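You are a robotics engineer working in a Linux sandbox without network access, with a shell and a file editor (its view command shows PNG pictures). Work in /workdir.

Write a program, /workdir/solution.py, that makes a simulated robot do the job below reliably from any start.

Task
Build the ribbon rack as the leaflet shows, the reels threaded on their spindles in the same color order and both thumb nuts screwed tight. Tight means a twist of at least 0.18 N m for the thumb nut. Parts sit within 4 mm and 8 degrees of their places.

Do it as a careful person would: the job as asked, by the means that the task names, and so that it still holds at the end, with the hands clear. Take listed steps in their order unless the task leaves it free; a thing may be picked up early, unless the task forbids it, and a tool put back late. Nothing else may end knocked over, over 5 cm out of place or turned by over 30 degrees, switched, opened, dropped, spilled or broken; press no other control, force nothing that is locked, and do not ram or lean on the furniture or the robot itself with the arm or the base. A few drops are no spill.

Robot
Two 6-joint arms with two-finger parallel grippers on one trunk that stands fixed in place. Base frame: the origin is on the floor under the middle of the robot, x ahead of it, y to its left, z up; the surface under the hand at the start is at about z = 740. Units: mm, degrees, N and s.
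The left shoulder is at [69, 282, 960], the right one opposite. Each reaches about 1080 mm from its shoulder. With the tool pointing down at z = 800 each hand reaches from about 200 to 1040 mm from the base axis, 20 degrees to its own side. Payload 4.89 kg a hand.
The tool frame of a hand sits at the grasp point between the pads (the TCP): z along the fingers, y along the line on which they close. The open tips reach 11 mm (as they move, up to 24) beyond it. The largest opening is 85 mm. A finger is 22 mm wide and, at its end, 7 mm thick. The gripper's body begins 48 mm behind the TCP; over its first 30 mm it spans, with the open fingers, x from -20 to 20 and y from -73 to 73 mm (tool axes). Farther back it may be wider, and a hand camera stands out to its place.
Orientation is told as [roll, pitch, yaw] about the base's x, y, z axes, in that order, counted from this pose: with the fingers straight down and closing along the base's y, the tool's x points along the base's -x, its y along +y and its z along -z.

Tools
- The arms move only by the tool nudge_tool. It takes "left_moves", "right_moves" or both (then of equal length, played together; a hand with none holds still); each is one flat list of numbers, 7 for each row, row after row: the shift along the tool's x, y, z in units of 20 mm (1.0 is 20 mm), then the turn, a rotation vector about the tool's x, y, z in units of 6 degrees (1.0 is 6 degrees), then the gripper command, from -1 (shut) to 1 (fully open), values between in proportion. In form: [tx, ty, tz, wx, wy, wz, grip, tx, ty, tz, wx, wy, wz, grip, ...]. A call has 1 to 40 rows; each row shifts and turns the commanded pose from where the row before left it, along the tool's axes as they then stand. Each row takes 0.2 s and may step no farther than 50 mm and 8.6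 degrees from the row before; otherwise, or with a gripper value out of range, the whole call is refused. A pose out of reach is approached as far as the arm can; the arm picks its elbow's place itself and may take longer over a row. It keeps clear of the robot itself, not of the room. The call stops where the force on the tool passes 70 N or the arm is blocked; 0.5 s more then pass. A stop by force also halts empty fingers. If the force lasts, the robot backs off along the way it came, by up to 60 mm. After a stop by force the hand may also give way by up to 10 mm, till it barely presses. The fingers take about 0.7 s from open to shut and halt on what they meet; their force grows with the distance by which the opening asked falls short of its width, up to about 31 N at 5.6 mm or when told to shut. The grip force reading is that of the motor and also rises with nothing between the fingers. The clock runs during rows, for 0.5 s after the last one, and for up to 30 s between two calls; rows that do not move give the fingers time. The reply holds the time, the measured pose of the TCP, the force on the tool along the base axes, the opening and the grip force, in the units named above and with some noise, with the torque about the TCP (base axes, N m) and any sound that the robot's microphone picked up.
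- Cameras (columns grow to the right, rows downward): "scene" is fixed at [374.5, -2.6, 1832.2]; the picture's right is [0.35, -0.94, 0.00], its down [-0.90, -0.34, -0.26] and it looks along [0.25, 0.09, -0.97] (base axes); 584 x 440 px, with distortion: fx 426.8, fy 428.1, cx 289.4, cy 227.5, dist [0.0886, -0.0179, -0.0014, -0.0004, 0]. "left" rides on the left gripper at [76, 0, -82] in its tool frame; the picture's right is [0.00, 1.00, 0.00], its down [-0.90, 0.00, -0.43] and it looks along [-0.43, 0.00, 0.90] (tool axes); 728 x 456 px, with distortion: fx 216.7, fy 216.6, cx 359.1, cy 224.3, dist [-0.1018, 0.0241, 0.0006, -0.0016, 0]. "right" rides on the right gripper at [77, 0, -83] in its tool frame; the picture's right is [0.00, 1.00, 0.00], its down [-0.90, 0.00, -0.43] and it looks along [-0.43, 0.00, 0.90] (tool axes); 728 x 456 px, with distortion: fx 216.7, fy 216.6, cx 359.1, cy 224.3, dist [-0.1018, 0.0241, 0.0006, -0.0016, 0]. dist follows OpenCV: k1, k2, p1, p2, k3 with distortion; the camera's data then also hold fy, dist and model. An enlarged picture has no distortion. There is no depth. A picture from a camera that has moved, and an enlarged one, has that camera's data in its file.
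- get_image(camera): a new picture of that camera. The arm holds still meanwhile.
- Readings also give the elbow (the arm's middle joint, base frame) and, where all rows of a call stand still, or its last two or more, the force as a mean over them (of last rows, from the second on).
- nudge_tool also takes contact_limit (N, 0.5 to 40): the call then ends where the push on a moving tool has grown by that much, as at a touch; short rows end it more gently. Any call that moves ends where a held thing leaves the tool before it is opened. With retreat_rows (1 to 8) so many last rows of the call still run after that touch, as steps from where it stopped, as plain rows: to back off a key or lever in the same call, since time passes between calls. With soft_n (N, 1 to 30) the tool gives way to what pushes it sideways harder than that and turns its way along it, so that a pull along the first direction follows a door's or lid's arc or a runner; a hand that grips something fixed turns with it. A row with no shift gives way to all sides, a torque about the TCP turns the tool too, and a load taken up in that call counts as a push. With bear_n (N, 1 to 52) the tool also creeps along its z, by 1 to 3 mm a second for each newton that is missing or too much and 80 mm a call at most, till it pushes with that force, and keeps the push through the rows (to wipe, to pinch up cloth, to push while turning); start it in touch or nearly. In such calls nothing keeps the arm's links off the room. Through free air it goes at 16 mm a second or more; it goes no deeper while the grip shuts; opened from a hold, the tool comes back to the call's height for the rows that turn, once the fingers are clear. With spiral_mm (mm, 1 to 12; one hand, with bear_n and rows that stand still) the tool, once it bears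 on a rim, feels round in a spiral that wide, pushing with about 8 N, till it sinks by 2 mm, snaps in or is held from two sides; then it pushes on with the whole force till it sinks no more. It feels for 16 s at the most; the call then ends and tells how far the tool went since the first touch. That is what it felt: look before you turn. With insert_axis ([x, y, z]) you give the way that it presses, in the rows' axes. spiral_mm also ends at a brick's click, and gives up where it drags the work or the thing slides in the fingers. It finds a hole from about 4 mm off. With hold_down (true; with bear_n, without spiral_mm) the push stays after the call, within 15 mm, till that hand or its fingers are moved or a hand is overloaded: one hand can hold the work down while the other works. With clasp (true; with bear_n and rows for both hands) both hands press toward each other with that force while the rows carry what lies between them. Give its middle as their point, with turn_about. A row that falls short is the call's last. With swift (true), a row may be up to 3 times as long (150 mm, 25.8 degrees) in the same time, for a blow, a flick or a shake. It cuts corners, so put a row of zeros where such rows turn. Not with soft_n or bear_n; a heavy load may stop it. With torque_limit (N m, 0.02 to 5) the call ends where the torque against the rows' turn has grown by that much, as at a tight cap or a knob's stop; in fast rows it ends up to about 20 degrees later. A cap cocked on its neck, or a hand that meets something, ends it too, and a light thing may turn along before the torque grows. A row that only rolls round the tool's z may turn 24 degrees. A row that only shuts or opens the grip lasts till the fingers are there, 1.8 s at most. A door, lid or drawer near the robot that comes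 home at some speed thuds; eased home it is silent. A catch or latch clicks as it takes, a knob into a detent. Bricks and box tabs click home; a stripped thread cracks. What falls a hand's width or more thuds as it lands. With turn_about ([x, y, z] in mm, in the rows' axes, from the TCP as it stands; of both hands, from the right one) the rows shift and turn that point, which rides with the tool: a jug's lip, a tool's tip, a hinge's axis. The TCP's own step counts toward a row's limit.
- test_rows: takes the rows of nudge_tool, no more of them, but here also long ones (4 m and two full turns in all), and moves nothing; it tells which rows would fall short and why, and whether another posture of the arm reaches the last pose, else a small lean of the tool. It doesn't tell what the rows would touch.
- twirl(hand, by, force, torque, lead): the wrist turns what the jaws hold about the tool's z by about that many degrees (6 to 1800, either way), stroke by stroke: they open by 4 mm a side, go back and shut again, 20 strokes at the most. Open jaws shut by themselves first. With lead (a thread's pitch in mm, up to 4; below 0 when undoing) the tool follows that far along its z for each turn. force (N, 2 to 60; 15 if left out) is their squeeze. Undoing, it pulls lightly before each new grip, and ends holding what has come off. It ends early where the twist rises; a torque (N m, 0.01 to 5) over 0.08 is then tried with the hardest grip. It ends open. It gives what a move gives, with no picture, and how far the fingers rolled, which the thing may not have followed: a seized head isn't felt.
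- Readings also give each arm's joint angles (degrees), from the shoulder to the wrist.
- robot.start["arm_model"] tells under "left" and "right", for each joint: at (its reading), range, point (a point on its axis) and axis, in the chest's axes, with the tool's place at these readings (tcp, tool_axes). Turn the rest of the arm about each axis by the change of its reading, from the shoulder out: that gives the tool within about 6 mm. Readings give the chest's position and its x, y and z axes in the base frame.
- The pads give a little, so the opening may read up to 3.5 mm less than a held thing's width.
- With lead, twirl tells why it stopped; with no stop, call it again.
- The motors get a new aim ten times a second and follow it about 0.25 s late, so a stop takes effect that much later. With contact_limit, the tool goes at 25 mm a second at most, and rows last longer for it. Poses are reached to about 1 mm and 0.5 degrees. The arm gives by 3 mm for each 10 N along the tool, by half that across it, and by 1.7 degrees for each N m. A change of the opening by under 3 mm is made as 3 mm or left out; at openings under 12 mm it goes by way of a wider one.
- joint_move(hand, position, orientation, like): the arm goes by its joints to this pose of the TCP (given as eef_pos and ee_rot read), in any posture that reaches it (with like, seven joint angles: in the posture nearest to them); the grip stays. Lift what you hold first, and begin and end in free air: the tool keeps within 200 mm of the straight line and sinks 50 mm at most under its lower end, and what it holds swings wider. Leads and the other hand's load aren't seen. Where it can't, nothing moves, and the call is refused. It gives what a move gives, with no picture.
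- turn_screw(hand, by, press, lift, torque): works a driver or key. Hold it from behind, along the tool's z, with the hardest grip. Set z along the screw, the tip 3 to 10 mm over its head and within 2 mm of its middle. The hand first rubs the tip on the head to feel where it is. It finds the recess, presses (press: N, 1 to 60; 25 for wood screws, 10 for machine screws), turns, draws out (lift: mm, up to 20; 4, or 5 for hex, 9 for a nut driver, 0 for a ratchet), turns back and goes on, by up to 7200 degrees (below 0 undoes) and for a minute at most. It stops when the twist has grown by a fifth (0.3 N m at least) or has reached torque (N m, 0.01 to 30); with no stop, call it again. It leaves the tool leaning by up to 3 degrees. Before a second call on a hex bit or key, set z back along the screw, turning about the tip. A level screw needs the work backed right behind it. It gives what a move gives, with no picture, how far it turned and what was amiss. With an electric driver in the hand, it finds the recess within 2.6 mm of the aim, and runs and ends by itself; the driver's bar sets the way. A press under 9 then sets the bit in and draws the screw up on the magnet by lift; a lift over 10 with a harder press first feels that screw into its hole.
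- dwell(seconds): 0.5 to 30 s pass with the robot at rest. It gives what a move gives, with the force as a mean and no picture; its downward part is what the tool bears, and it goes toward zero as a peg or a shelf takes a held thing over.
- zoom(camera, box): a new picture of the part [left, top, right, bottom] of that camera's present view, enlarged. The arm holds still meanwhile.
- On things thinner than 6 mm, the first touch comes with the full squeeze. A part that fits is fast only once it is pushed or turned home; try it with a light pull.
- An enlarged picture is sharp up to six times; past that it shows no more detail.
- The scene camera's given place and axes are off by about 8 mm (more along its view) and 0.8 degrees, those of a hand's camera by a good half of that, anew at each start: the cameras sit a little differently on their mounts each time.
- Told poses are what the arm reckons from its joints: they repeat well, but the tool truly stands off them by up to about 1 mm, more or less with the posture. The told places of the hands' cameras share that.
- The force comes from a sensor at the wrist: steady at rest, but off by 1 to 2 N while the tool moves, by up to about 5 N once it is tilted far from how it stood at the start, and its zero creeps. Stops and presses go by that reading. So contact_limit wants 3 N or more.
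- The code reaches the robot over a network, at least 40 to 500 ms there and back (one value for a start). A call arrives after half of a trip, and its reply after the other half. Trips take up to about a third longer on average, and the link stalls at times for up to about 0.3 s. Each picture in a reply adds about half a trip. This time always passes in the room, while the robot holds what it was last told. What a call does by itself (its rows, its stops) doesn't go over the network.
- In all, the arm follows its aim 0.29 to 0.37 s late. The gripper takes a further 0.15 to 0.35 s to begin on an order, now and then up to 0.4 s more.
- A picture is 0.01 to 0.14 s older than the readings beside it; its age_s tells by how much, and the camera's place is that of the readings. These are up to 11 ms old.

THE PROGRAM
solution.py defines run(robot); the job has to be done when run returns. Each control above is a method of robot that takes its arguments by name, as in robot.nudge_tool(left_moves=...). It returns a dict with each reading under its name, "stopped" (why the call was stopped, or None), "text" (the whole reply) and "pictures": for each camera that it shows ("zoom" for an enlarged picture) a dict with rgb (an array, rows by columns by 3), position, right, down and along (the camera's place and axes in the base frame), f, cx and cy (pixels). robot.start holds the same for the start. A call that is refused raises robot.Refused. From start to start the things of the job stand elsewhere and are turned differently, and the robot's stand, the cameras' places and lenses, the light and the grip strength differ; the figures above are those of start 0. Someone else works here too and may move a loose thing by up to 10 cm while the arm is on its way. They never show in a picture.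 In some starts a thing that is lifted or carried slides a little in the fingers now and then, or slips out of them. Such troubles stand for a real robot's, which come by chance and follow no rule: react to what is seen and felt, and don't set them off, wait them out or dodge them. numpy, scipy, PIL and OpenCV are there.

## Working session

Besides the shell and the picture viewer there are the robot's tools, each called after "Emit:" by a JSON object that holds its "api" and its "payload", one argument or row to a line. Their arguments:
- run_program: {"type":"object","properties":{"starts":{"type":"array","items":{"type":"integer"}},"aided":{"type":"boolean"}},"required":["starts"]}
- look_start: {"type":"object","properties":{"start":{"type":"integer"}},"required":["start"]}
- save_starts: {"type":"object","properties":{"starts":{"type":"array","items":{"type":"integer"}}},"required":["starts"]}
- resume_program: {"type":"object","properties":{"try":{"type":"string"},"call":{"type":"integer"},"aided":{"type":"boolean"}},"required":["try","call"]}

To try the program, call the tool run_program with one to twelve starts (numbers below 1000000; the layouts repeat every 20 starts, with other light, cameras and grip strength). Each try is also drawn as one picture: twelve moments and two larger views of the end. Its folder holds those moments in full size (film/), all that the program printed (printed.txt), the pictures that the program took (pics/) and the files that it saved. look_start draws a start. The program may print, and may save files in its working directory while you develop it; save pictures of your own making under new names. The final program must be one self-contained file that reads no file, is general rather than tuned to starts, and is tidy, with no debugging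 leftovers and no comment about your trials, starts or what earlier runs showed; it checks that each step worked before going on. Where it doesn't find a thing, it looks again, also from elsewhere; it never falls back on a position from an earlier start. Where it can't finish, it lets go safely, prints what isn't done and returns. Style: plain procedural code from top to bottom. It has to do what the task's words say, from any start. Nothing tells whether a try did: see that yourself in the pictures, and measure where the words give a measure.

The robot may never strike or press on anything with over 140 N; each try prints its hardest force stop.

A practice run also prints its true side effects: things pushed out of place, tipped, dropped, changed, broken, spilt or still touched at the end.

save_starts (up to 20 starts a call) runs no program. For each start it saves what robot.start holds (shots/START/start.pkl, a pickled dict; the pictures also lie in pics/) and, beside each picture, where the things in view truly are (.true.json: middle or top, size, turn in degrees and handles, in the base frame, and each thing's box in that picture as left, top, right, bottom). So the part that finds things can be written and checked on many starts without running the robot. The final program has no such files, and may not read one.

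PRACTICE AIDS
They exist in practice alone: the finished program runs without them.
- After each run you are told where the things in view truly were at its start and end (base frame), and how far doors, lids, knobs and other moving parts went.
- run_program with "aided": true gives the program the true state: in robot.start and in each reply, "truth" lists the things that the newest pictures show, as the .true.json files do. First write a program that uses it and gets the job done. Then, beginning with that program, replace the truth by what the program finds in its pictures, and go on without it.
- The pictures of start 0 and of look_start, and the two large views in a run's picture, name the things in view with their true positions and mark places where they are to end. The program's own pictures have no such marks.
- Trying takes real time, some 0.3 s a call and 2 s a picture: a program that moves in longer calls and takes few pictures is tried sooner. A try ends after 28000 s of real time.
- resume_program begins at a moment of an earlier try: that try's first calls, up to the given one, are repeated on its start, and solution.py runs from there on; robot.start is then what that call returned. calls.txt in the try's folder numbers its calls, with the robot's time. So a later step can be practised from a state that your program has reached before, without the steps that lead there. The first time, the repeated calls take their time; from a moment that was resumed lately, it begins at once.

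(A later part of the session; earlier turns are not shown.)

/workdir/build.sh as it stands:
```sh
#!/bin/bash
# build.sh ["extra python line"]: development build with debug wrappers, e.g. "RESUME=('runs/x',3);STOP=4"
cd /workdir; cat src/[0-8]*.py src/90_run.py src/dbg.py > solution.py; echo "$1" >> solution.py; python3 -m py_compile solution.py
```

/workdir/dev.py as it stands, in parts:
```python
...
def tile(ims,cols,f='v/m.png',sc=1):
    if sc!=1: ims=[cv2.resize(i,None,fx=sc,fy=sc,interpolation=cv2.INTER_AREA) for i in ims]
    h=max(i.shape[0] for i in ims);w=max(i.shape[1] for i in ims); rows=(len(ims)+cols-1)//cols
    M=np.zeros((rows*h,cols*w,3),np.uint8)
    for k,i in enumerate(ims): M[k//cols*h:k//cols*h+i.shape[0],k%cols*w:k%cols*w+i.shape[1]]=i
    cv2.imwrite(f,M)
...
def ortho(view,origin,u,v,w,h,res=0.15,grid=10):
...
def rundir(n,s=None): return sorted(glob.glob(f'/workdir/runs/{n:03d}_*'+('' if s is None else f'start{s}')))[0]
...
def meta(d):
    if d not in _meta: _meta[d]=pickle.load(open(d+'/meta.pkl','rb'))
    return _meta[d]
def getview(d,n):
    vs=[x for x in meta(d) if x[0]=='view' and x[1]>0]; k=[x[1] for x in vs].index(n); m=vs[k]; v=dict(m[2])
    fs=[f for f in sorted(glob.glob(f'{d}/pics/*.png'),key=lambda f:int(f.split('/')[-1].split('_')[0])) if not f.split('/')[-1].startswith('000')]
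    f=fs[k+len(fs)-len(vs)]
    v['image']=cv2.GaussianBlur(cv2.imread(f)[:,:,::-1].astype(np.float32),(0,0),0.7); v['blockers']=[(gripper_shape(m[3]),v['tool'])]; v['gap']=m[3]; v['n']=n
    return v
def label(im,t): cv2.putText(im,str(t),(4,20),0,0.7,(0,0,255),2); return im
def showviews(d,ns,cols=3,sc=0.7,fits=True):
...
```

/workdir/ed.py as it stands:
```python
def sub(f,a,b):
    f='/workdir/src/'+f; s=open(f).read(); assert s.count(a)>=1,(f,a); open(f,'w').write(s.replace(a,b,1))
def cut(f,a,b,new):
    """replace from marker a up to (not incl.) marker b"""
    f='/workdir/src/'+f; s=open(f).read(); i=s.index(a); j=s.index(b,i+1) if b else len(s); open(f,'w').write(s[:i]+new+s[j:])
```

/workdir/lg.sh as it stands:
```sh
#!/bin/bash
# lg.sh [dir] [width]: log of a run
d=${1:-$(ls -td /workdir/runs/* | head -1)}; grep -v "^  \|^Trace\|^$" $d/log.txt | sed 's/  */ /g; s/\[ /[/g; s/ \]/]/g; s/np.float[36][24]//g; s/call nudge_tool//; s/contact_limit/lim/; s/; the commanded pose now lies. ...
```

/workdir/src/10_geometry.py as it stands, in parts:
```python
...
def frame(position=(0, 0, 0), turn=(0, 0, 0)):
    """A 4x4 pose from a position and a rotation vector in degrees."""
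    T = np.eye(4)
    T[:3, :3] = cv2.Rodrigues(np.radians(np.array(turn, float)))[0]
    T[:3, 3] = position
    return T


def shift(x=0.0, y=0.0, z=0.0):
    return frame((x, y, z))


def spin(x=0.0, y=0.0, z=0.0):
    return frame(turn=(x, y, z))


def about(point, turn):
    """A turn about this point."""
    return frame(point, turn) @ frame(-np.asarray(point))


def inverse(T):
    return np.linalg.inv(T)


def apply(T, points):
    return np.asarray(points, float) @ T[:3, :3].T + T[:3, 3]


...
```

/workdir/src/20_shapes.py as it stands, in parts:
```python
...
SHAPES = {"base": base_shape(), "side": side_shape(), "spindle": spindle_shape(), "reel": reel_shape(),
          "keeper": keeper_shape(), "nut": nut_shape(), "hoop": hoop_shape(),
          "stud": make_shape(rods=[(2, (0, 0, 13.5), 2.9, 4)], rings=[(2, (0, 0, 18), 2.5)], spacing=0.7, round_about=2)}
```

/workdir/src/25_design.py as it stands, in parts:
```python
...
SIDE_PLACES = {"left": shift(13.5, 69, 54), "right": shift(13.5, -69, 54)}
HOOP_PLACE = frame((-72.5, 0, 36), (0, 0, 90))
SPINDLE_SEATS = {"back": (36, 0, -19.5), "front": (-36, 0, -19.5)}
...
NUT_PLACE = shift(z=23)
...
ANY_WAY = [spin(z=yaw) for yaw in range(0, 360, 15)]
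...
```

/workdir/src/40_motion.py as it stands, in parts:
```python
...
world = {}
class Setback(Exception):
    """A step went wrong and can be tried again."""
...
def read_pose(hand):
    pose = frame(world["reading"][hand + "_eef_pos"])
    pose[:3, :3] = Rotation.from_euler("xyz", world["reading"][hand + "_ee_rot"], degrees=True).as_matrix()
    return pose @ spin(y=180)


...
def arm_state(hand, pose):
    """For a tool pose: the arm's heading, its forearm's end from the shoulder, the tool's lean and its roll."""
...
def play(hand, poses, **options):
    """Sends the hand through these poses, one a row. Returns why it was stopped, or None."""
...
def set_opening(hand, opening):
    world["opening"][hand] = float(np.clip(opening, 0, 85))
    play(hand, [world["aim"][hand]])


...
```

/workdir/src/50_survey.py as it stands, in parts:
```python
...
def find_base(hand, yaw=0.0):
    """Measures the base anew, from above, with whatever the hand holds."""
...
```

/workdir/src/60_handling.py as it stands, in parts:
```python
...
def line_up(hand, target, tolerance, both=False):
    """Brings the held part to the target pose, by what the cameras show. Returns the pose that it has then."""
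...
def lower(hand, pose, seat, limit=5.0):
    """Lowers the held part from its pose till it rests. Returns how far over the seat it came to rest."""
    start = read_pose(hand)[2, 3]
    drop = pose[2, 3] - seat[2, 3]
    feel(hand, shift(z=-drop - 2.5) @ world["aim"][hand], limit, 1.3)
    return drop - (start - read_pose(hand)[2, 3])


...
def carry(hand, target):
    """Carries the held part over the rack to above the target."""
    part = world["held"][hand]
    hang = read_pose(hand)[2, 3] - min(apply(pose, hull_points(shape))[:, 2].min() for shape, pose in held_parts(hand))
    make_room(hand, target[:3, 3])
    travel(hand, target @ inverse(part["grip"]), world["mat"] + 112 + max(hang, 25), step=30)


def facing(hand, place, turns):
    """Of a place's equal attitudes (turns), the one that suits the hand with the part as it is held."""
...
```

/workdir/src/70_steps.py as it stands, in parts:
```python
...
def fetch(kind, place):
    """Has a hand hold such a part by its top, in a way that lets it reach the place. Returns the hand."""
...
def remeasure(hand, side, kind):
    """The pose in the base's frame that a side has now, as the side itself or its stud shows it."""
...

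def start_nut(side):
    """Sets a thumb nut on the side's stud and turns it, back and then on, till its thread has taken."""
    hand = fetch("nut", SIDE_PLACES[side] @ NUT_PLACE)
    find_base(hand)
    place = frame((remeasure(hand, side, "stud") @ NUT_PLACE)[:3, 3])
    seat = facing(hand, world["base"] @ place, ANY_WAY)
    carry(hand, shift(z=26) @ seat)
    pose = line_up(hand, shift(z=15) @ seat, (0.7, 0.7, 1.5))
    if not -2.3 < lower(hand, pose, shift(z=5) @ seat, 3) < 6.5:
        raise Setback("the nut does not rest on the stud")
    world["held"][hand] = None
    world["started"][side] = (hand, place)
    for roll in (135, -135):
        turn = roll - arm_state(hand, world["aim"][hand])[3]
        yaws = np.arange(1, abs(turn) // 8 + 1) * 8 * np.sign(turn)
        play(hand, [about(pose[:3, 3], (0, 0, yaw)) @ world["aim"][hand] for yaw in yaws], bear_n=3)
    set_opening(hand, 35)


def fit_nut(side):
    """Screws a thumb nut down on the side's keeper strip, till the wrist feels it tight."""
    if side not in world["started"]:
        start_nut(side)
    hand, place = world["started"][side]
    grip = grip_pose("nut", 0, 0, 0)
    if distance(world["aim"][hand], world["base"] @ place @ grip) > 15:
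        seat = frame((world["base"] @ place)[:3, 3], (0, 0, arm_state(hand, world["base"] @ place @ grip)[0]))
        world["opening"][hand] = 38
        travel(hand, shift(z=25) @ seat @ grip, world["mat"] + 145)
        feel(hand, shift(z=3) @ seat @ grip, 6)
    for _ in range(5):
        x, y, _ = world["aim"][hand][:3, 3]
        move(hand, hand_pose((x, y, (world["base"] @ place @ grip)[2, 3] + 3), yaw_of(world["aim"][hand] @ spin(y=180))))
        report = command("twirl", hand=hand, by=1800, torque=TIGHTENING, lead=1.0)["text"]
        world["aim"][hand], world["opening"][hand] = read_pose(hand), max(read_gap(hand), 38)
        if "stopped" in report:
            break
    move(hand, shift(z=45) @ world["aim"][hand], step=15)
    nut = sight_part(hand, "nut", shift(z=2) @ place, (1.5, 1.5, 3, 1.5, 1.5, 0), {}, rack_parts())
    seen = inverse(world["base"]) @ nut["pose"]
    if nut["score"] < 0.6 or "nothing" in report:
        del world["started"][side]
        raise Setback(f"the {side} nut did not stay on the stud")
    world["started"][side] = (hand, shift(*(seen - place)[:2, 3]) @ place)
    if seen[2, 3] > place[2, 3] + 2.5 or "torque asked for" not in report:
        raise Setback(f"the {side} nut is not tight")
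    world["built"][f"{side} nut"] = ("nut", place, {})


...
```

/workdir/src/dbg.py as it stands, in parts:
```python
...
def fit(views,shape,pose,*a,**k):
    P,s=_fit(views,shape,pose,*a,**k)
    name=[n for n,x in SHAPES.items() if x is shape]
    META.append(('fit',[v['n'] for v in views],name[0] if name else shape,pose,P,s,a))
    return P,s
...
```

```bash
cd /workdir && python3 - <<'E'
from dev import *
d=rundir(24)
for m in meta(d):
    if m[0]=='truth' and m[1]>178:
        t=m[2]
        if isinstance(t,dict): t=t.get('things') or [x for v in t.values() for x in (v['things'] if isinstance(v,dict) else v)]
        print(m[1],[{k:v for k,v in x.items() if k in('centre','size','top','turn','yaw','tilt')} for x in t if x['name']=='guide hoop'][:1])
showviews(d,[182,188,189,195,197,204],sc=0.6)
E
```

```text
179 [{'centre': [635.0, 85.0, 774.0], 'size': [102.0, 6.0, 53.0], 'yaw': -90.0, 'tilt': 0}]
181 [{'centre': [635.0, 85.0, 774.0], 'size': [102.0, 6.0, 53.0], 'yaw': -90.0, 'tilt': 0}]
188 [{'centre': [665.0, -99.0, 881.0], 'size': [102.0, 6.0, 53.0], 'yaw': 180.0, 'tilt': 1}]
189 [{'centre': [665.0, -99.0, 881.0], 'size': [102.0, 6.0, 53.0], 'yaw': 180.0, 'tilt': 1}]
192 [{'centre': [841.0, -99.0, 910.0], 'size': [102.0, 6.0, 53.0], 'yaw': 180.0, 'tilt': 1}]
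195 [{'centre': [713.0, -100.0, 809.0], 'size': [102.0, 6.0, 53.0], 'yaw': -90.0, 'tilt': 1}]
197 [{'centre': [712.0, -100.0, 809.0], 'size': [102.0, 6.0, 53.0], 'yaw': -89.0, 'tilt': 1}]
202 [{'centre': [713.0, -99.0, 778.0], 'size': [102.0, 6.0, 53.0], 'yaw': -89.0, 'tilt': 0}]
204 [{'centre': [713.0, -99.0, 778.0], 'size': [102.0, 6.0, 53.0], 'yaw': -89.0, 'tilt': 0}]Traceback (most recent call last):
  File "<stdin>", line 8, in <module>
  File "/workdir/dev.py", line 60, in showviews
    v=getview(dd,n); last={}
  File "/workdir/dev.py", line 50, in getview
    vs=[x for x in meta(d) if x[0]=='view' and x[1]>0]; k=[x[1] for x in vs].index(n); m=vs[k]; v=dict(m[2])
                                                          ~~~~~~~~~~~~~~~~~~~~~~~~^^^
ValueError: 182 is not in list
```

View /workdir/v/m.png

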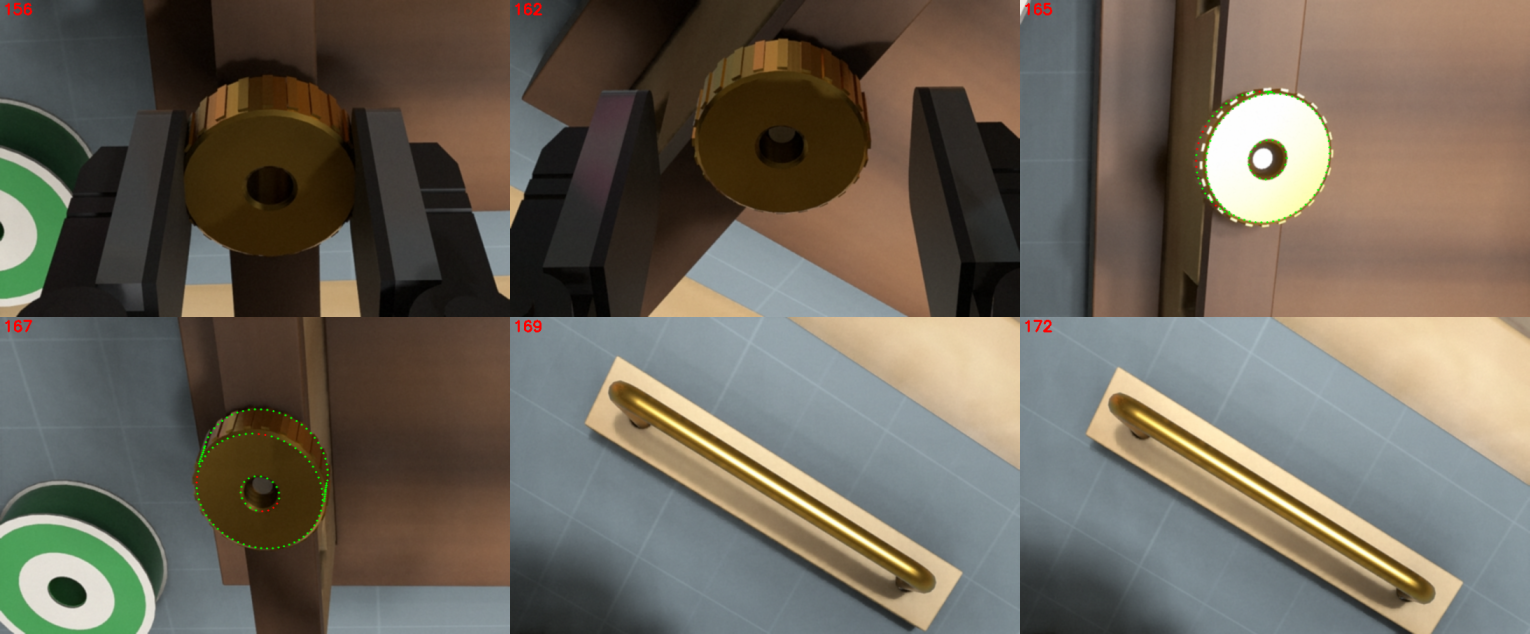

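```bash
cd /workdir && python3 - <<'E'
from dev import *
d=rundir(24)
for m in meta(d):
    if m[0]=='view' and m[1]>178: print(m[1],m[2]['hand'],m[2]['tool'][:3,3],m[3])
showviews(d,[181,188,189,195,197,204],sc=0.7)
E
tail -30 runs/024_start3/calls.txt | cut -c1-150
```

```text
179 right [699.46 123.46 886.33] 39.2
181 right [636.23  86.43 849.44] 39.2
188 right [666.13 -98.36 921.4 ] 6.0
189 left [ 728.84   52.17 1033.41] 35.2
192 right [842.24 -98.58 951.2 ] 6.0
195 right [713.86 -99.42 842.7 ] 5.6
197 right [712.88 -98.53 843.1 ] 5.6
202 right [773.03 -98.11 889.15] 20.0
204 right [731.51 -98.68 906.78] 20.0
176 483.5 s nudge_tool
177 483.6 s zoom
178 485.8 s nudge_tool
179 485.9 s zoom
180 490.2 s nudge_tool
181 490.3 s zoom
182 492.0 s nudge_tool
183 493.7 s nudge_tool
184 495.3 s nudge_tool
185 497.4 s nudge_tool
186 502.6 s nudge_tool
187 507.2 s nudge_tool
188 507.2 s zoom
189 507.4 s zoom
190 511.3 s nudge_tool
191 514.5 s nudge_tool
192 514.5 s zoom
193 519.4 s nudge_tool
194 521.0 s nudge_tool
195 521.0 s zoom
196 523.3 s nudge_tool
197 523.4 s zoom
198 528.0 s nudge_tool
199 529.4 s nudge_tool
200 531.6 s nudge_tool
201 536.5 s nudge_tool
202 536.6 s zoom
203 539.4 s nudge_tool
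204 539.5 s zoom
205 543.8 s nudge_tool
```

View /workdir/v/m.png

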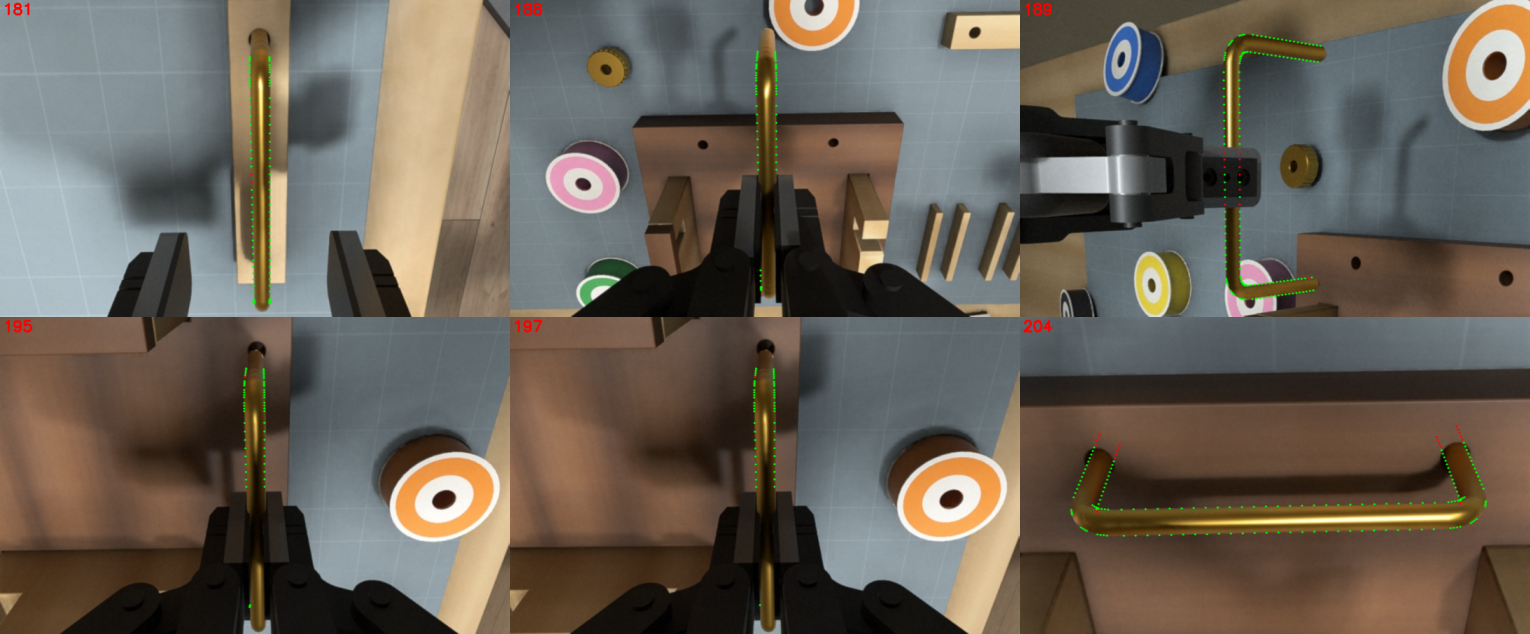

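```bash
cd /workdir && python3 - <<'E'
from dev import *
d=rundir(24)
ims=[]
for n in (188,195):
    v=getview(d,n)
    T=v['tool']
    ims.append(label(ortho(v,apply(T,(20,0,17)),T[:3,1],-T[:3,0],40,110,0.13),n))
tile(ims,2)
for n in (188,195):
    v=getview(d,n); T=v['tool']
    for dz in (17,10):
        P=T@shift(z=dz)@spin(y=180)
        P2,s=fit([v],SHAPES['hoop'],P,(2,1,2,1,1,1),2,v['blockers']); print(n,dz,s,(inverse(T)@P2)[:3,3])
E
```

```text
188 17 0.9692307692307692 [ 0.18  0.72 17.69]
188 10 0.8615384615384616 [-0.02  0.26 10.98]
195 17 0.90625 [-0.17  0.3  17.24]
195 10 1.0 [ 0.22  0.26 10.11]
```

View /workdir/v/m.png

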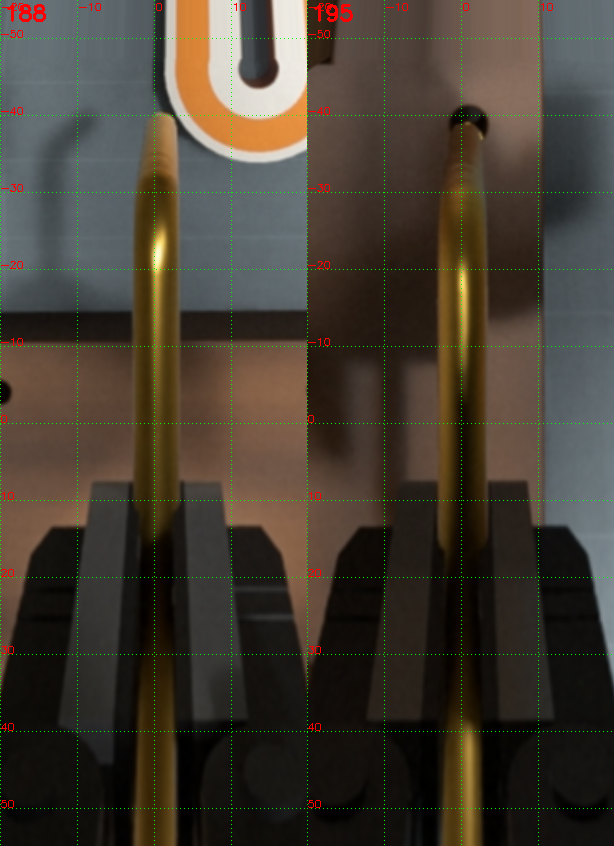

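```bash
cd /workdir && python3 - <<'E'
from ed import *
sub('25_design.py','frame((-72.5, 0, 36)','frame((-72.5, 0, 32)')
cut('70_steps.py','''def start_nut''','''def fit_nut''','''def roll_nut(hand, centre, roll):
    """Turns the held nut about its centre, bearing lightly on it, till the wrist has this roll."""
    turn = roll - arm_state(hand, world["aim"][hand])[3]
    yaws = 8 * np.sign(turn) * np.arange(abs(turn) // 8 + 1)
    play(hand, [about(centre, (0, 0, yaw)) @ world["aim"][hand] for yaw in yaws], bear_n=3)


def start_nut(side):
    """Sets a thumb nut on the side's stud, turns it back till it sinks onto it, and on till its thread has taken."""
    hand = fetch("nut", SIDE_PLACES[side] @ NUT_PLACE)
    find_base(hand)
    place = frame((remeasure(hand, side, "stud") @ NUT_PLACE)[:3, 3])
    seat = facing(hand, world["base"] @ place, ANY_WAY)
    carry(hand, shift(z=26) @ seat)
    pose = line_up(hand, shift(z=15) @ seat, (0.7, 0.7, 1.5))
    start = read_pose(hand)
    lower(hand, pose, shift(z=6) @ seat, 3)
    roll_nut(hand, pose[:3, 3], 135)
    if not 2 < (pose - seat + read_pose(hand) - start)[2, 3] < 8:
        raise Setback("the nut does not sink onto the stud")
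    world["held"][hand] = None
    world["started"][side] = (hand, place)
    roll_nut(hand, pose[:3, 3], -135)
    set_opening(hand, 35)


''')
E
./build.sh
```

```text
(no output)
```

Emit:
{"api": "run_program", "payload": {
  "starts": [23],
  "aided": true
}}

```text
start 23: the program ran to its end; ended at 2779 s after 1450 calls; force stops 0; side effects: none; picture: runs/025_start23/film.png
truly, at the start (base frame, mm): rack base middle [785.0, -100.0, 759.0], turned -90.0 degrees; slotted side middle [825.0, 55.0, 793.0], turned -90.0 degrees; keeper strip middle [563.0, 238.0, 748.0], turned 8.0 degrees; slotted side middle [825.0, 115.0, 793.0], turned -90.0 degrees; keeper strip middle [720.0, 94.0, 756.0], turned -154.0 degrees; spindle middle [815.0, 236.0, 765.0], turned 90.0 degrees; ribbon reel middle [973.0, -362.0, 751.0], turned -146.0 degrees; ribbon reel middle [616.0, -70.0, 759.0], turned -24.0 degrees; ribbon reel middle [749.0, -371.0, 759.0], turned 31.0 degrees; ribbon reel middle [871.0, -251.0, 759.0], turned 104.0 degrees; spindle middle [815.0, 286.0, 765.0], turned 90.0 degrees; ribbon reel middle [574.0, -407.0, 757.0], turned -71.0 degrees; ribbon reel middle [670.0, -523.0, 759.0], turned 122.0 degrees; ribbon reel middle [746.0, -244.0, 759.0], turned 12.0 degrees; ribbon reel middle [799.0, -539.0, 757.0], turned 101.0 degrees; guide hoop middle [635.0, 85.0, 774.0], turned -90.0 degrees
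truly, at the end (base frame, mm): rack base middle [784.0, -112.0, 759.0], turned -91.0 degrees; slotted side middle [799.0, -43.0, 797.0], turned -91.0 degrees; keeper strip middle [563.0, 238.0, 748.0], turned 8.0 degrees; slotted side middle [795.0, -181.0, 797.0], turned -91.0 degrees; keeper strip middle [720.0, 94.0, 756.0], turned -154.0 degrees; spindle middle [833.0, -114.0, 805.0], turned 179.0 degrees; ribbon reel middle [973.0, -362.0, 751.0], turned -146.0 degrees; ribbon reel middle [687.0, 271.0, 776.0], turned 96.0 degrees; ribbon reel middle [749.0, -371.0, 759.0], turned 31.0 degrees; ribbon reel middle [871.0, -251.0, 759.0], turned 104.0 degrees; spindle middle [654.0, 271.0, 769.0], turned 87.0 degrees; ribbon reel middle [834.0, -67.0, 803.0], turned 179.0 degrees; ribbon reel middle [834.0, -89.0, 803.0], turned -1.0 degrees; ribbon reel middle [832.0, -139.0, 803.0], turned 179.0 degrees; ribbon reel middle [832.0, -161.0, 803.0], turned 179.0 degrees; guide hoop middle [635.0, 85.0, 774.0], turned -90.0 degrees
Stopped, as no red reel was found. Not done: the front spindle, the right keeper strip, the left keeper strip, the right thumb nut, the left thumb nut, the guide hoop.
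```

```bash
cd /workdir; ./lg.sh "" 170 | grep -v "measure_held\|line_up\|{'lim'\|find_base"
```

```text
[0 0s] === step 0 prepare ()
[13 26s] calibrate right [4.22 -1.71 -2.22 -0.07 -0.09 -0.03] [784.4 -99.32 770.18 0. 0. 0.29]
[20 45s] survey right [(-90, 0), (-90, -200), (-90, -400)] 
[33 74s] calibrate left [-5.57 2.18 -6.79 -0.14 0.22 0.28] [784.53 -99.94 769.74 0. 0. -0.02]
[38 86s] survey left [(-90, 200), (-90, 380)] 
[38 86s] prepare keeper@720,94,763 t0 0.91 reel/purple@670,-522,770 t0 0.80 reel/yellow@615,-71,770 t0 0.77 reel/yellow@750,-370,770 t0 0.75 nut@657,-210,762 t0 0.84 nut@
[38 86s] === step 1 fit_side ('right',)
[44 104s] examine right side@824,114,820 t0 0.75 -> ('side@824,115,820 t0 0.79', 0.85, 'TE', '[-0.9 0.1 1.]')
[50 116s] pick right side@824,115,820 t0 0.69 [824.05 115.02 820.48 0.23 -0.07 0.43] gap 15.9 share 0.94
[62 136s] lower high 16.56
[66 142s] lower high 16.7
[72 149s] lower high 18.74
[80 163s] lower high 0.96
[86 172s] sight_part side [-1.84 0.19 0.94 0.28 0.15 -0.56] 0.8 TE [-1.8 0.6 1.4]
[86 172s] === step 2 fit_side ('left',)
[91 183s] examine left side@824,54,820 t0 0.74 -> ('side@825,55,820 t0 0.84', 0.88, 'TE', '[-0.5 0.2 0.7]')
[97 197s] pick left side@825,55,820 t0 0.74 [824.66 55.23 820.19 -0.12 0.28 -0.11] gap 15.9 share 0.96
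[107 216s] lower high 0.82
[113 224s] sight_part side [0.4 0.55 0.58 -0.13 -0.1 0.08] 0.92 TE [-0.6 -0.5 0.6]
[113 224s] === step 3 fit_spindle ('back',)
[117 230s] examine left spindle@814,235,765 t0 0.80 -> ('spindle@814,236,766 t0 0.84', 0.83, 'TE', '[-0.6 0. 0.5]')
[123 242s] pick left spindle@814,236,766 t0 0.74 [814.41 236.02 765.54 0. 0.05 -0.13] gap 17.0 share 0.99
[128 251s] examine right reel/purple@670,-522,770 t0 0.80 -> ('reel/purple@670,-523,770 t0 0.95', 0.95, 'TE', '[-0.1 0.3 -0.1]')
[134 263s] pick right reel/purple@670,-523,770 t0 0.85 [669.91 -522.67 769.91 -0.08 0.18 0.] gap 55.1 share 0.93
[152 299s] examine right reel/blue@570,-407,766 t11 0.71 -> ('reel/blue@571,-407,768 t11 0.88', 0.87, 'TE', '[-0.7 0.2 -0.3]')
[158 313s] pick right reel/blue@571,-407,768 t11 0.78 [571.29 -406.72 767.53 -0.5 -10.78 0.] gap 56.2 share 0.98
[178 349s] examine right reel/pink@746,-243,770 t0 0.71 -> ('reel/pink@746,-244,770 t0 0.97', 0.98, 'TE', '[-0.3 0.4 0.1]')
[184 361s] pick right reel/pink@746,-244,770 t0 0.87 [745.69 -243.52 770.1 -0.22 0.04 0.] gap 57.0 share 0.92
[202 400s] examine right reel/black@800,-543,762 t0 0.59 -> ('reel/black@799,-542,768 t13 0.91', 0.91, 'TE', '[-0. -0.1 0.6]')
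[208 413s] pick right reel/black@799,-542,768 t13 0.81 [799.01 -541.58 768.29 13.15 0.06 0.] gap 55.9 share 0.92
[233 466s] lower high 0.71
[239 477s] sight_part spindle [0.57 -1.15 0.31 -0. 0.07 0.17] 0.87 TE [0. -0.1 -0.] 24.8 46.3 -25.2 -46.3
[239 477s] === step 4 fit_spindle ('front',)
[243 483s] examine left spindle@814,286,765 t0 0.74 -> ('spindle@815,286,765 t0 0.84', 0.84, 'TE', '[-0.3 -0.1 0.5]')
[249 496s] pick left spindle@815,286,765 t0 0.74 [814.68 285.88 765.47 0. 0.14 -0.01] gap 17.0 share 0.97
[255 509s] examine right reel/yellow@615,-71,770 t0 0.77 -> ('reel/orange@615,-69,770 t0 0.97', 0.97, 'TE', '[-0.6 0.6 0.3]')
[261 521s] pick right reel/orange@615,-69,770 t0 0.87 [615.37 -69.43 770.26 0.26 -0.1 0.] gap 55.9 share 0.91
[277 554s] survey right [(-90, -400)] ['reel/yellow@750,-370,770 t0 0.75', 'reel@540,-564,788 t104 0.74', 'reel/green@872,-249,770 t0 0.59']
[281 563s] examine right reel@540,-564,788 t104 0.74 -> None
[286 571s] examine right reel@546,-572,776 t91 0.79 -> None
[291 579s] examine right reel@542,-474,768 t91 0.81 -> None
[296 588s] examine right reel@545,-387,771 t89 0.78 -> None
[302 597s] examine right reel@545,-321,776 t90 0.80 -> None
[308 608s] examine right reel@545,-261,774 t89 0.80 -> None
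[314 619s] examine right reel@544,-124,768 t90 0.81 -> None
[319 628s] examine right reel@545,-200,771 t89 0.80 -> None
[324 637s] examine right reel@545,-143,771 t89 0.81 -> None
[330 647s] examine right reel@543,-44,768 t90 0.80 -> None
[336 658s] examine right reel@543,5,776 t89 0.79 -> None
[341 668s] examine right reel@545,-210,772 t89 0.76 -> None
[346 678s] examine right reel@544,-86,773 t89 0.81 -> None
[351 687s] examine right reel@544,-152,774 t89 0.79 -> None
[356 696s] examine right reel@545,-215,771 t89 0.79 -> None
[361 705s] examine right reel@544,-64,771 t89 0.80 -> None
[366 714s] examine right reel@545,-157,772 t89 0.79 -> None
[371 722s] examine right reel@544,-13,769 t88 0.78 -> None
[377 734s] examine right reel@543,61,777 t88 0.76 -> None
[382 743s] examine right reel@579,-138,779 t79 0.75 -> None
[387 753s] examine right reel@585,-194,772 t87 0.75 -> None
[392 762s] examine right reel@551,-125,774 t98 0.76 -> None
[397 771s] examine right reel@546,-193,776 t90 0.79 -> None
[402 780s] examine right reel@544,-54,768 t90 0.77 -> None
[407 790s] examine right reel@578,-420,772 t80 0.72 -> None
[412 799s] examine right reel@550,-268,775 t97 0.75 -> None
[417 808s] examine right reel@583,-323,772 t88 0.73 -> None
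[422 817s] examine right reel@551,-277,773 t98 0.76 -> None
[427 826s] examine right reel@579,-223,772 t81 0.76 -> None
[432 836s] examine right reel@714,-201,792 t95 0.78 -> None
[432 836s] SETBACK no red reel was found
[438 848s] examine right reel@546,-217,776 t90 0.82 -> None
[443 856s] examine right reel@545,-138,767 t89 0.80 -> None
[448 864s] examine right reel@544,-9,768 t89 0.79 -> None
[453 872s] examine right reel@544,-66,771 t89 0.77 -> None
[458 882s] examine right reel@800,-200,802 t92 0.76 -> None
[463 892s] examine right reel@545,-203,776 t90 0.75 -> None
[468 901s] examine right reel@545,-147,769 t89 0.81 -> None
[473 910s] examine right reel@544,-64,772 t89 0.80 -> None
[478 918s] examine right reel@543,6,772 t89 0.78 -> None
[483 928s] examine right reel@545,-211,771 t89 0.78 -> None
[488 937s] examine right reel@544,-153,772 t89 0.80 -> None
[493 946s] examine right reel@544,-60,772 t89 0.80 -> None
[498 953s] examine right reel@543,-2,772 t88 0.77 -> None
[503 962s] examine right reel@583,-172,772 t88 0.74 -> None
[508 971s] examine right reel@548,-21,769 t98 0.76 -> None
[513 979s] examine right reel@578,-78,787 t80 0.75 -> None
[518 990s] examine right reel@579,-407,788 t80 0.72 -> None
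[523 998s] examine right reel@550,-276,772 t97 0.74 -> None
[528 1006s] examine right reel@544,-123,768 t90 0.77 -> None
[533 1015s] examine right reel@583,-322,772 t88 0.73 -> None
[538 1025s] examine right reel@550,-275,771 t98 0.76 -> None
[543 1033s] examine right reel@545,-121,768 t90 0.76 -> None
[548 1042s] examine right reel@580,-125,772 t80 0.73 -> None
[553 1051s] examine right reel@579,-414,788 t80 0.72 -> None
[558 1059s] examine right reel@549,-263,771 t97 0.76 -> None
[563 1068s] examine right reel@578,-387,788 t80 0.72 -> None
[568 1076s] examine right reel@584,-264,772 t87 0.72 -> None
[573 1086s] examine right reel@550,-158,772 t98 0.75 -> None
[578 1095s] examine right reel@736,-198,788 t95 0.67 -> None
[583 1105s] examine right reel@766,-198,798 t91 0.87 -> None
[583 1105s] SETBACK no red reel was found
[589 1116s] examine right reel@545,-215,776 t90 0.81 -> None
[594 1126s] examine right reel@544,1,773 t89 0.79 -> None
[599 1134s] examine right reel@542,-76,776 t90 0.77 -> None
[604 1142s] examine right reel@543,-98,768 t90 0.78 -> None
[609 1150s] examine right reel@544,-288,773 t89 0.76 -> None
[614 1159s] examine right reel@545,-227,769 t89 0.82 -> None
[619 1168s] examine right reel@544,-135,773 t89 0.81 -> None
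[624 1176s] examine right reel@539,-76,768 t90 0.77 -> None
[629 1185s] examine right reel@544,-125,773 t87 0.76 -> None
[634 1193s] examine right reel@544,-172,772 t88 0.76 -> None
[639 1202s] examine right reel@545,-257,774 t89 0.79 -> None
[644 1211s] examine right reel@544,-107,771 t89 0.79 -> None
[649 1220s] examine right reel@544,-21,773 t88 0.76 -> None
[654 1230s] examine right reel@824,-198,793 t92 0.75 -> None
[659 1239s] examine right reel@785,-196,794 t86 0.81 -> None
[664 1249s] examine right reel@748,-195,794 t95 0.73 -> None
[669 1259s] examine right reel@768,-198,798 t90 0.85 -> None
[674 1270s] examine right reel@819,-198,798 t90 0.77 -> None
[678 1282s] call dwell right {'seconds': 1.5} [816.7, -195.8, 875.8] F [-0.1, -0.1, -0.1] gap 72.2 | 
[678 1282s] SHORT right 10 [817.59 -197.96 880.27 -0.46 7.99 6.54] [816.7 -195.8 875.8 -0.35 8.1 6.38] [6.7, 51.4, 0.0, 52.6, 96.0, 89.9, 0.3]
[678 1282s] SETBACK the right hand did not get there: it fell short
[685 1291s] examine right reel@545,-183,770 t89 0.71 -> None
[690 1299s] examine right reel@544,-48,771 t89 0.79 -> None
[695 1308s] examine right reel@544,-243,772 t89 0.78 -> None
[700 1316s] examine right reel@544,-93,773 t89 0.81 -> None
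[705 1325s] examine right reel@544,-184,775 t89 0.79 -> None
[710 1333s] examine right reel@544,-48,771 t89 0.79 -> None
[715 1341s] examine right reel@545,-264,772 t89 0.77 -> None
[720 1351s] examine right reel@544,-114,774 t89 0.80 -> None
[725 1359s] examine right reel@544,7,773 t89 0.80 -> None
[730 1369s] examine right reel@545,-204,774 t89 0.80 -> None
[735 1377s] examine right reel@544,-53,768 t89 0.80 -> None
[740 1387s] examine right reel@544,-149,771 t89 0.79 -> None
[745 1396s] examine right reel@544,-18,774 t89 0.79 -> None
[750 1407s] examine right reel@545,-215,771 t89 0.77 -> None
[755 1415s] examine right reel@544,-114,767 t89 0.81 -> None
[760 1425s] examine right reel@544,8,775 t89 0.78 -> None
[765 1434s] examine right reel@544,55,770 t88 0.73 -> None
[770 1443s] examine right reel@579,-139,779 t78 0.72 -> None
[775 1453s] examine right reel@585,-204,772 t87 0.76 -> None
[780 1462s] examine right reel@550,-135,772 t98 0.76 -> None
[785 1471s] examine right reel@546,-147,776 t90 0.80 -> None
[790 1480s] examine right reel@544,-20,769 t89 0.82 -> None
[795 1490s] examine right reel@755,-199,790 t90 0.71 -> None
[800 1503s] examine right reel@696,-39,772 t97 0.67 -> None
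[805 1515s] examine right reel@649,50,771 t102 0.82 -> None
[810 1525s] examine right reel@782,-6,795 t99 0.78 -> None
[815 1535s] examine right reel@804,-23,798 t90 0.86 -> None
[820 1546s] examine right reel@825,57,778 t79 0.79 -> None
[825 1556s] examine right reel@811,39,777 t96 0.84 -> None
[831 1566s] examine right reel@810,61,778 t100 0.80 -> None
[831 1566s] SETBACK no red reel was found
[838 1577s] examine right reel@826,69,770 t98 0.83 -> None
[844 1588s] examine right reel@821,91,788 t104 0.84 -> None
[849 1598s] examine right reel@811,91,776 t84 0.83 -> None
[854 1609s] examine right reel@826,85,777 t86 0.83 -> None
[859 1618s] examine right reel@810,64,781 t93 0.82 -> None
[865 1629s] examine right reel@807,96,777 t105 0.81 -> None
[870 1638s] examine right reel@811,40,772 t92 0.79 -> None
[875 1646s] examine right reel@811,40,772 t93 0.79 -> None
[880 1657s] examine right reel@546,-202,776 t90 0.79 -> None
[885 1665s] examine right reel@544,-54,770 t89 0.78 -> None
[890 1674s] examine right reel@825,-5,796 t97 0.78 -> None
[896 1687s] examine right reel@810,99,772 t97 0.77 -> None
[901 1696s] examine right reel@742,73,773 t94 0.92 -> None
[906 1705s] examine right reel@699,-37,794 t96 0.80 -> None
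[911 1717s] examine right reel@649,52,772 t102 0.82 -> None
[916 1728s] examine right reel@810,97,771 t98 0.80 -> None
[921 1737s] examine right reel@742,73,771 t93 0.92 -> None
[926 1746s] examine right reel@699,-33,794 t95 0.81 -> None
[931 1758s] examine right reel@650,51,772 t102 0.82 -> None
[936 1767s] examine right reel@739,-25,798 t90 0.77 -> None
[941 1777s] examine right reel@818,-5,795 t97 0.76 -> None
[946 1786s] examine right reel@830,37,776 t104 0.84 -> None
[951 1796s] examine right reel@741,67,776 t90 0.76 -> None
[956 1805s] examine right reel@699,-49,794 t95 0.80 -> None
[961 1816s] examine right reel@649,53,772 t102 0.83 -> None
[966 1826s] examine right reel@718,-137,798 t89 0.78 -> None
[971 1836s] examine right reel@545,-281,776 t90 0.76 -> None
[976 1845s] examine right reel@544,-224,772 t89 0.79 -> None
[981 1854s] examine right reel@544,-130,771 t89 0.78 -> None
[986 1863s] examine right reel@544,-199,772 t89 0.76 -> None
[986 1863s] SETBACK no red reel was found
[992 1874s] examine right reel@811,39,777 t96 0.85 -> None
[997 1882s] examine right reel@825,69,769 t97 0.83 -> None
[1002 1891s] examine right reel@811,90,779 t84 0.79 -> None
[1007 1900s] examine right reel@823,90,776 t84 0.82 -> None
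[1012 1910s] examine right reel@810,93,779 t104 0.79 -> None
[1017 1920s] examine right reel@743,72,772 t94 0.91 -> None
[1022 1929s] examine right reel@699,-36,794 t96 0.81 -> None
[1027 1940s] examine right reel@650,51,772 t102 0.81 -> None
[1032 1951s] examine right reel@810,63,769 t95 0.79 -> None
[1037 1962s] examine right reel@809,97,771 t99 0.78 -> None
[1042 1971s] examine right reel@743,72,772 t92 0.92 -> None
[1047 1980s] examine right reel@699,-36,794 t96 0.81 -> None
[1052 1990s] examine right reel@651,47,777 t102 0.82 -> None
[1057 1999s] examine right reel@804,95,783 t99 0.80 -> None
[1062 2007s] examine right reel@808,65,783 t95 0.80 -> None
[1067 2017s] examine right reel@545,-280,773 t89 0.78 -> None
[1072 2026s] examine right reel@544,-222,773 t89 0.80 -> None
[1077 2035s] examine right reel@544,-159,770 t89 0.79 -> None
[1082 2042s] examine right reel@545,-297,772 t89 0.78 -> None
[1087 2051s] examine right reel@544,-235,774 t89 0.80 -> None
[1092 2060s] examine right reel@544,-174,771 t89 0.79 -> None
[1097 2069s] examine right reel@544,-236,770 t89 0.78 -> None
[1102 2077s] examine right reel@544,-165,769 t89 0.82 -> None
[1107 2085s] examine right reel@544,-86,776 t89 0.79 -> None
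[1112 2094s] examine right reel@782,-5,796 t98 0.77 -> None
[1117 2103s] examine right reel@804,-23,798 t90 0.85 -> None
[1122 2112s] examine right reel@739,-25,798 t90 0.78 -> None
[1127 2123s] examine right reel@825,-5,795 t97 0.76 -> None
[1132 2132s] examine right reel@724,114,773 t92 0.76 -> None
[1137 2143s] examine right reel@698,-142,794 t94 0.74 -> None
[1137 2143s] SETBACK no red reel was found
[1143 2155s] examine right reel@808,92,776 t90 0.84 -> None
[1148 2164s] examine right reel@809,99,777 t97 0.83 -> None
[1153 2172s] examine right reel@742,73,772 t92 0.91 -> None
[1158 2182s] examine right reel@809,69,775 t93 0.82 -> None
[1163 2191s] examine right reel@810,69,771 t96 0.82 -> None
[1168 2200s] examine right reel@811,42,770 t92 0.81 -> None
[1173 2210s] examine right reel@699,-37,794 t95 0.81 -> None
[1178 2221s] examine right reel@810,95,772 t104 0.80 -> None
[1183 2230s] examine right reel@743,72,772 t92 0.89 -> None
[1188 2239s] examine right reel@699,-38,794 t95 0.81 -> None
[1193 2251s] examine right reel@649,52,770 t101 0.83 -> None
[1198 2261s] examine right reel@811,40,771 t93 0.80 -> None
[1203 2271s] examine right reel@815,96,770 t101 0.79 -> None
[1208 2280s] examine right reel@742,73,774 t94 0.92 -> None
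[1213 2290s] examine right reel@699,-44,794 t95 0.80 -> None
[1218 2301s] examine right reel@649,52,772 t102 0.82 -> None
[1223 2311s] examine right reel@811,40,773 t94 0.79 -> None
[1228 2321s] examine right reel@544,-227,773 t89 0.77 -> None
[1233 2329s] examine right reel@782,-6,794 t101 0.75 -> None
[1238 2338s] examine right reel@804,-24,798 t90 0.83 -> None
[1243 2348s] examine right reel@824,-5,796 t97 0.78 -> None
[1248 2358s] examine right reel@831,37,776 t105 0.83 -> None
[1253 2366s] examine right reel@736,-25,790 t90 0.77 -> None
[1258 2378s] examine right reel@767,-24,794 t92 0.80 -> None
[1263 2389s] examine right reel@725,113,774 t92 0.76 -> None
[1268 2399s] examine right reel@823,3,795 t96 0.75 -> None
[1273 2410s] examine right reel@827,-5,795 t97 0.76 -> None
[1278 2420s] examine right reel@717,-139,798 t89 0.75 -> None
[1283 2430s] examine right reel@698,-142,794 t94 0.75 -> None
[1288 2440s] examine right reel@720,-5,795 t98 0.74 -> None
[1288 2440s] SETBACK no red reel was found
[1294 2452s] examine right reel@810,92,776 t90 0.84 -> None
[1299 2462s] examine right reel@811,39,777 t96 0.83 -> None
[1304 2473s] examine right reel@811,97,780 t102 0.82 -> None
[1309 2483s] examine right reel@742,73,773 t94 0.85 -> None
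[1314 2493s] examine right reel@811,70,775 t89 0.84 -> None
[1319 2503s] examine right reel@699,-37,794 t95 0.81 -> None
[1324 2514s] examine right reel@649,48,771 t102 0.86 -> None
[1329 2524s] examine right reel@822,91,777 t85 0.80 -> None
[1334 2532s] examine right reel@810,63,780 t93 0.83 -> None
[1339 2542s] examine right reel@812,40,770 t93 0.79 -> None
[1344 2552s] examine right reel@810,93,778 t104 0.79 -> None
[1349 2561s] examine right reel@743,73,773 t93 0.91 -> None
[1354 2571s] examine right reel@699,-38,794 t95 0.81 -> None
[1359 2582s] examine right reel@649,51,771 t102 0.82 -> None
[1364 2593s] examine right reel@810,96,772 t99 0.80 -> None
[1369 2601s] examine right reel@740,72,774 t93 0.92 -> None
[1375 2612s] examine right reel@716,118,771 t93 0.88 -> None
[1380 2621s] examine right reel@649,70,769 t101 0.86 -> None
[1385 2630s] examine right reel@698,-43,794 t94 0.80 -> None
[1389 2642s] examine right reel@794,-21,794 t87 0.78 -> ('reel@805,-26,793 t94 0.73', 0.78, 'TE', '[-29.8 37.4 -8.9]')
[1393 2653s] tip_over right
[1398 2660s] examine right reel@805,-54,789 t0 0.73 -> None
[1403 2670s] examine right reel@793,-27,795 t87 0.88 -> None
[1408 2681s] examine right reel@782,-52,790 t90 0.82 -> None
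[1413 2690s] examine right reel@717,-141,798 t89 0.77 -> None
[1418 2700s] examine right reel@697,-148,794 t94 0.76 -> None
[1423 2711s] examine right reel@730,-23,794 t86 0.76 -> None
[1428 2721s] examine right reel@716,-63,798 t89 0.75 -> None
[1433 2730s] examine right reel@697,-63,794 t94 0.76 -> None
[1438 2740s] examine right reel@648,50,769 t101 0.83 -> None
[1443 2750s] examine right reel@715,-150,798 t89 0.79 -> None
[1443 2750s] SETBACK no red reel was found
[1449 2776s] put_down left
[1450 2779s] real time 2393.9370291233063
```

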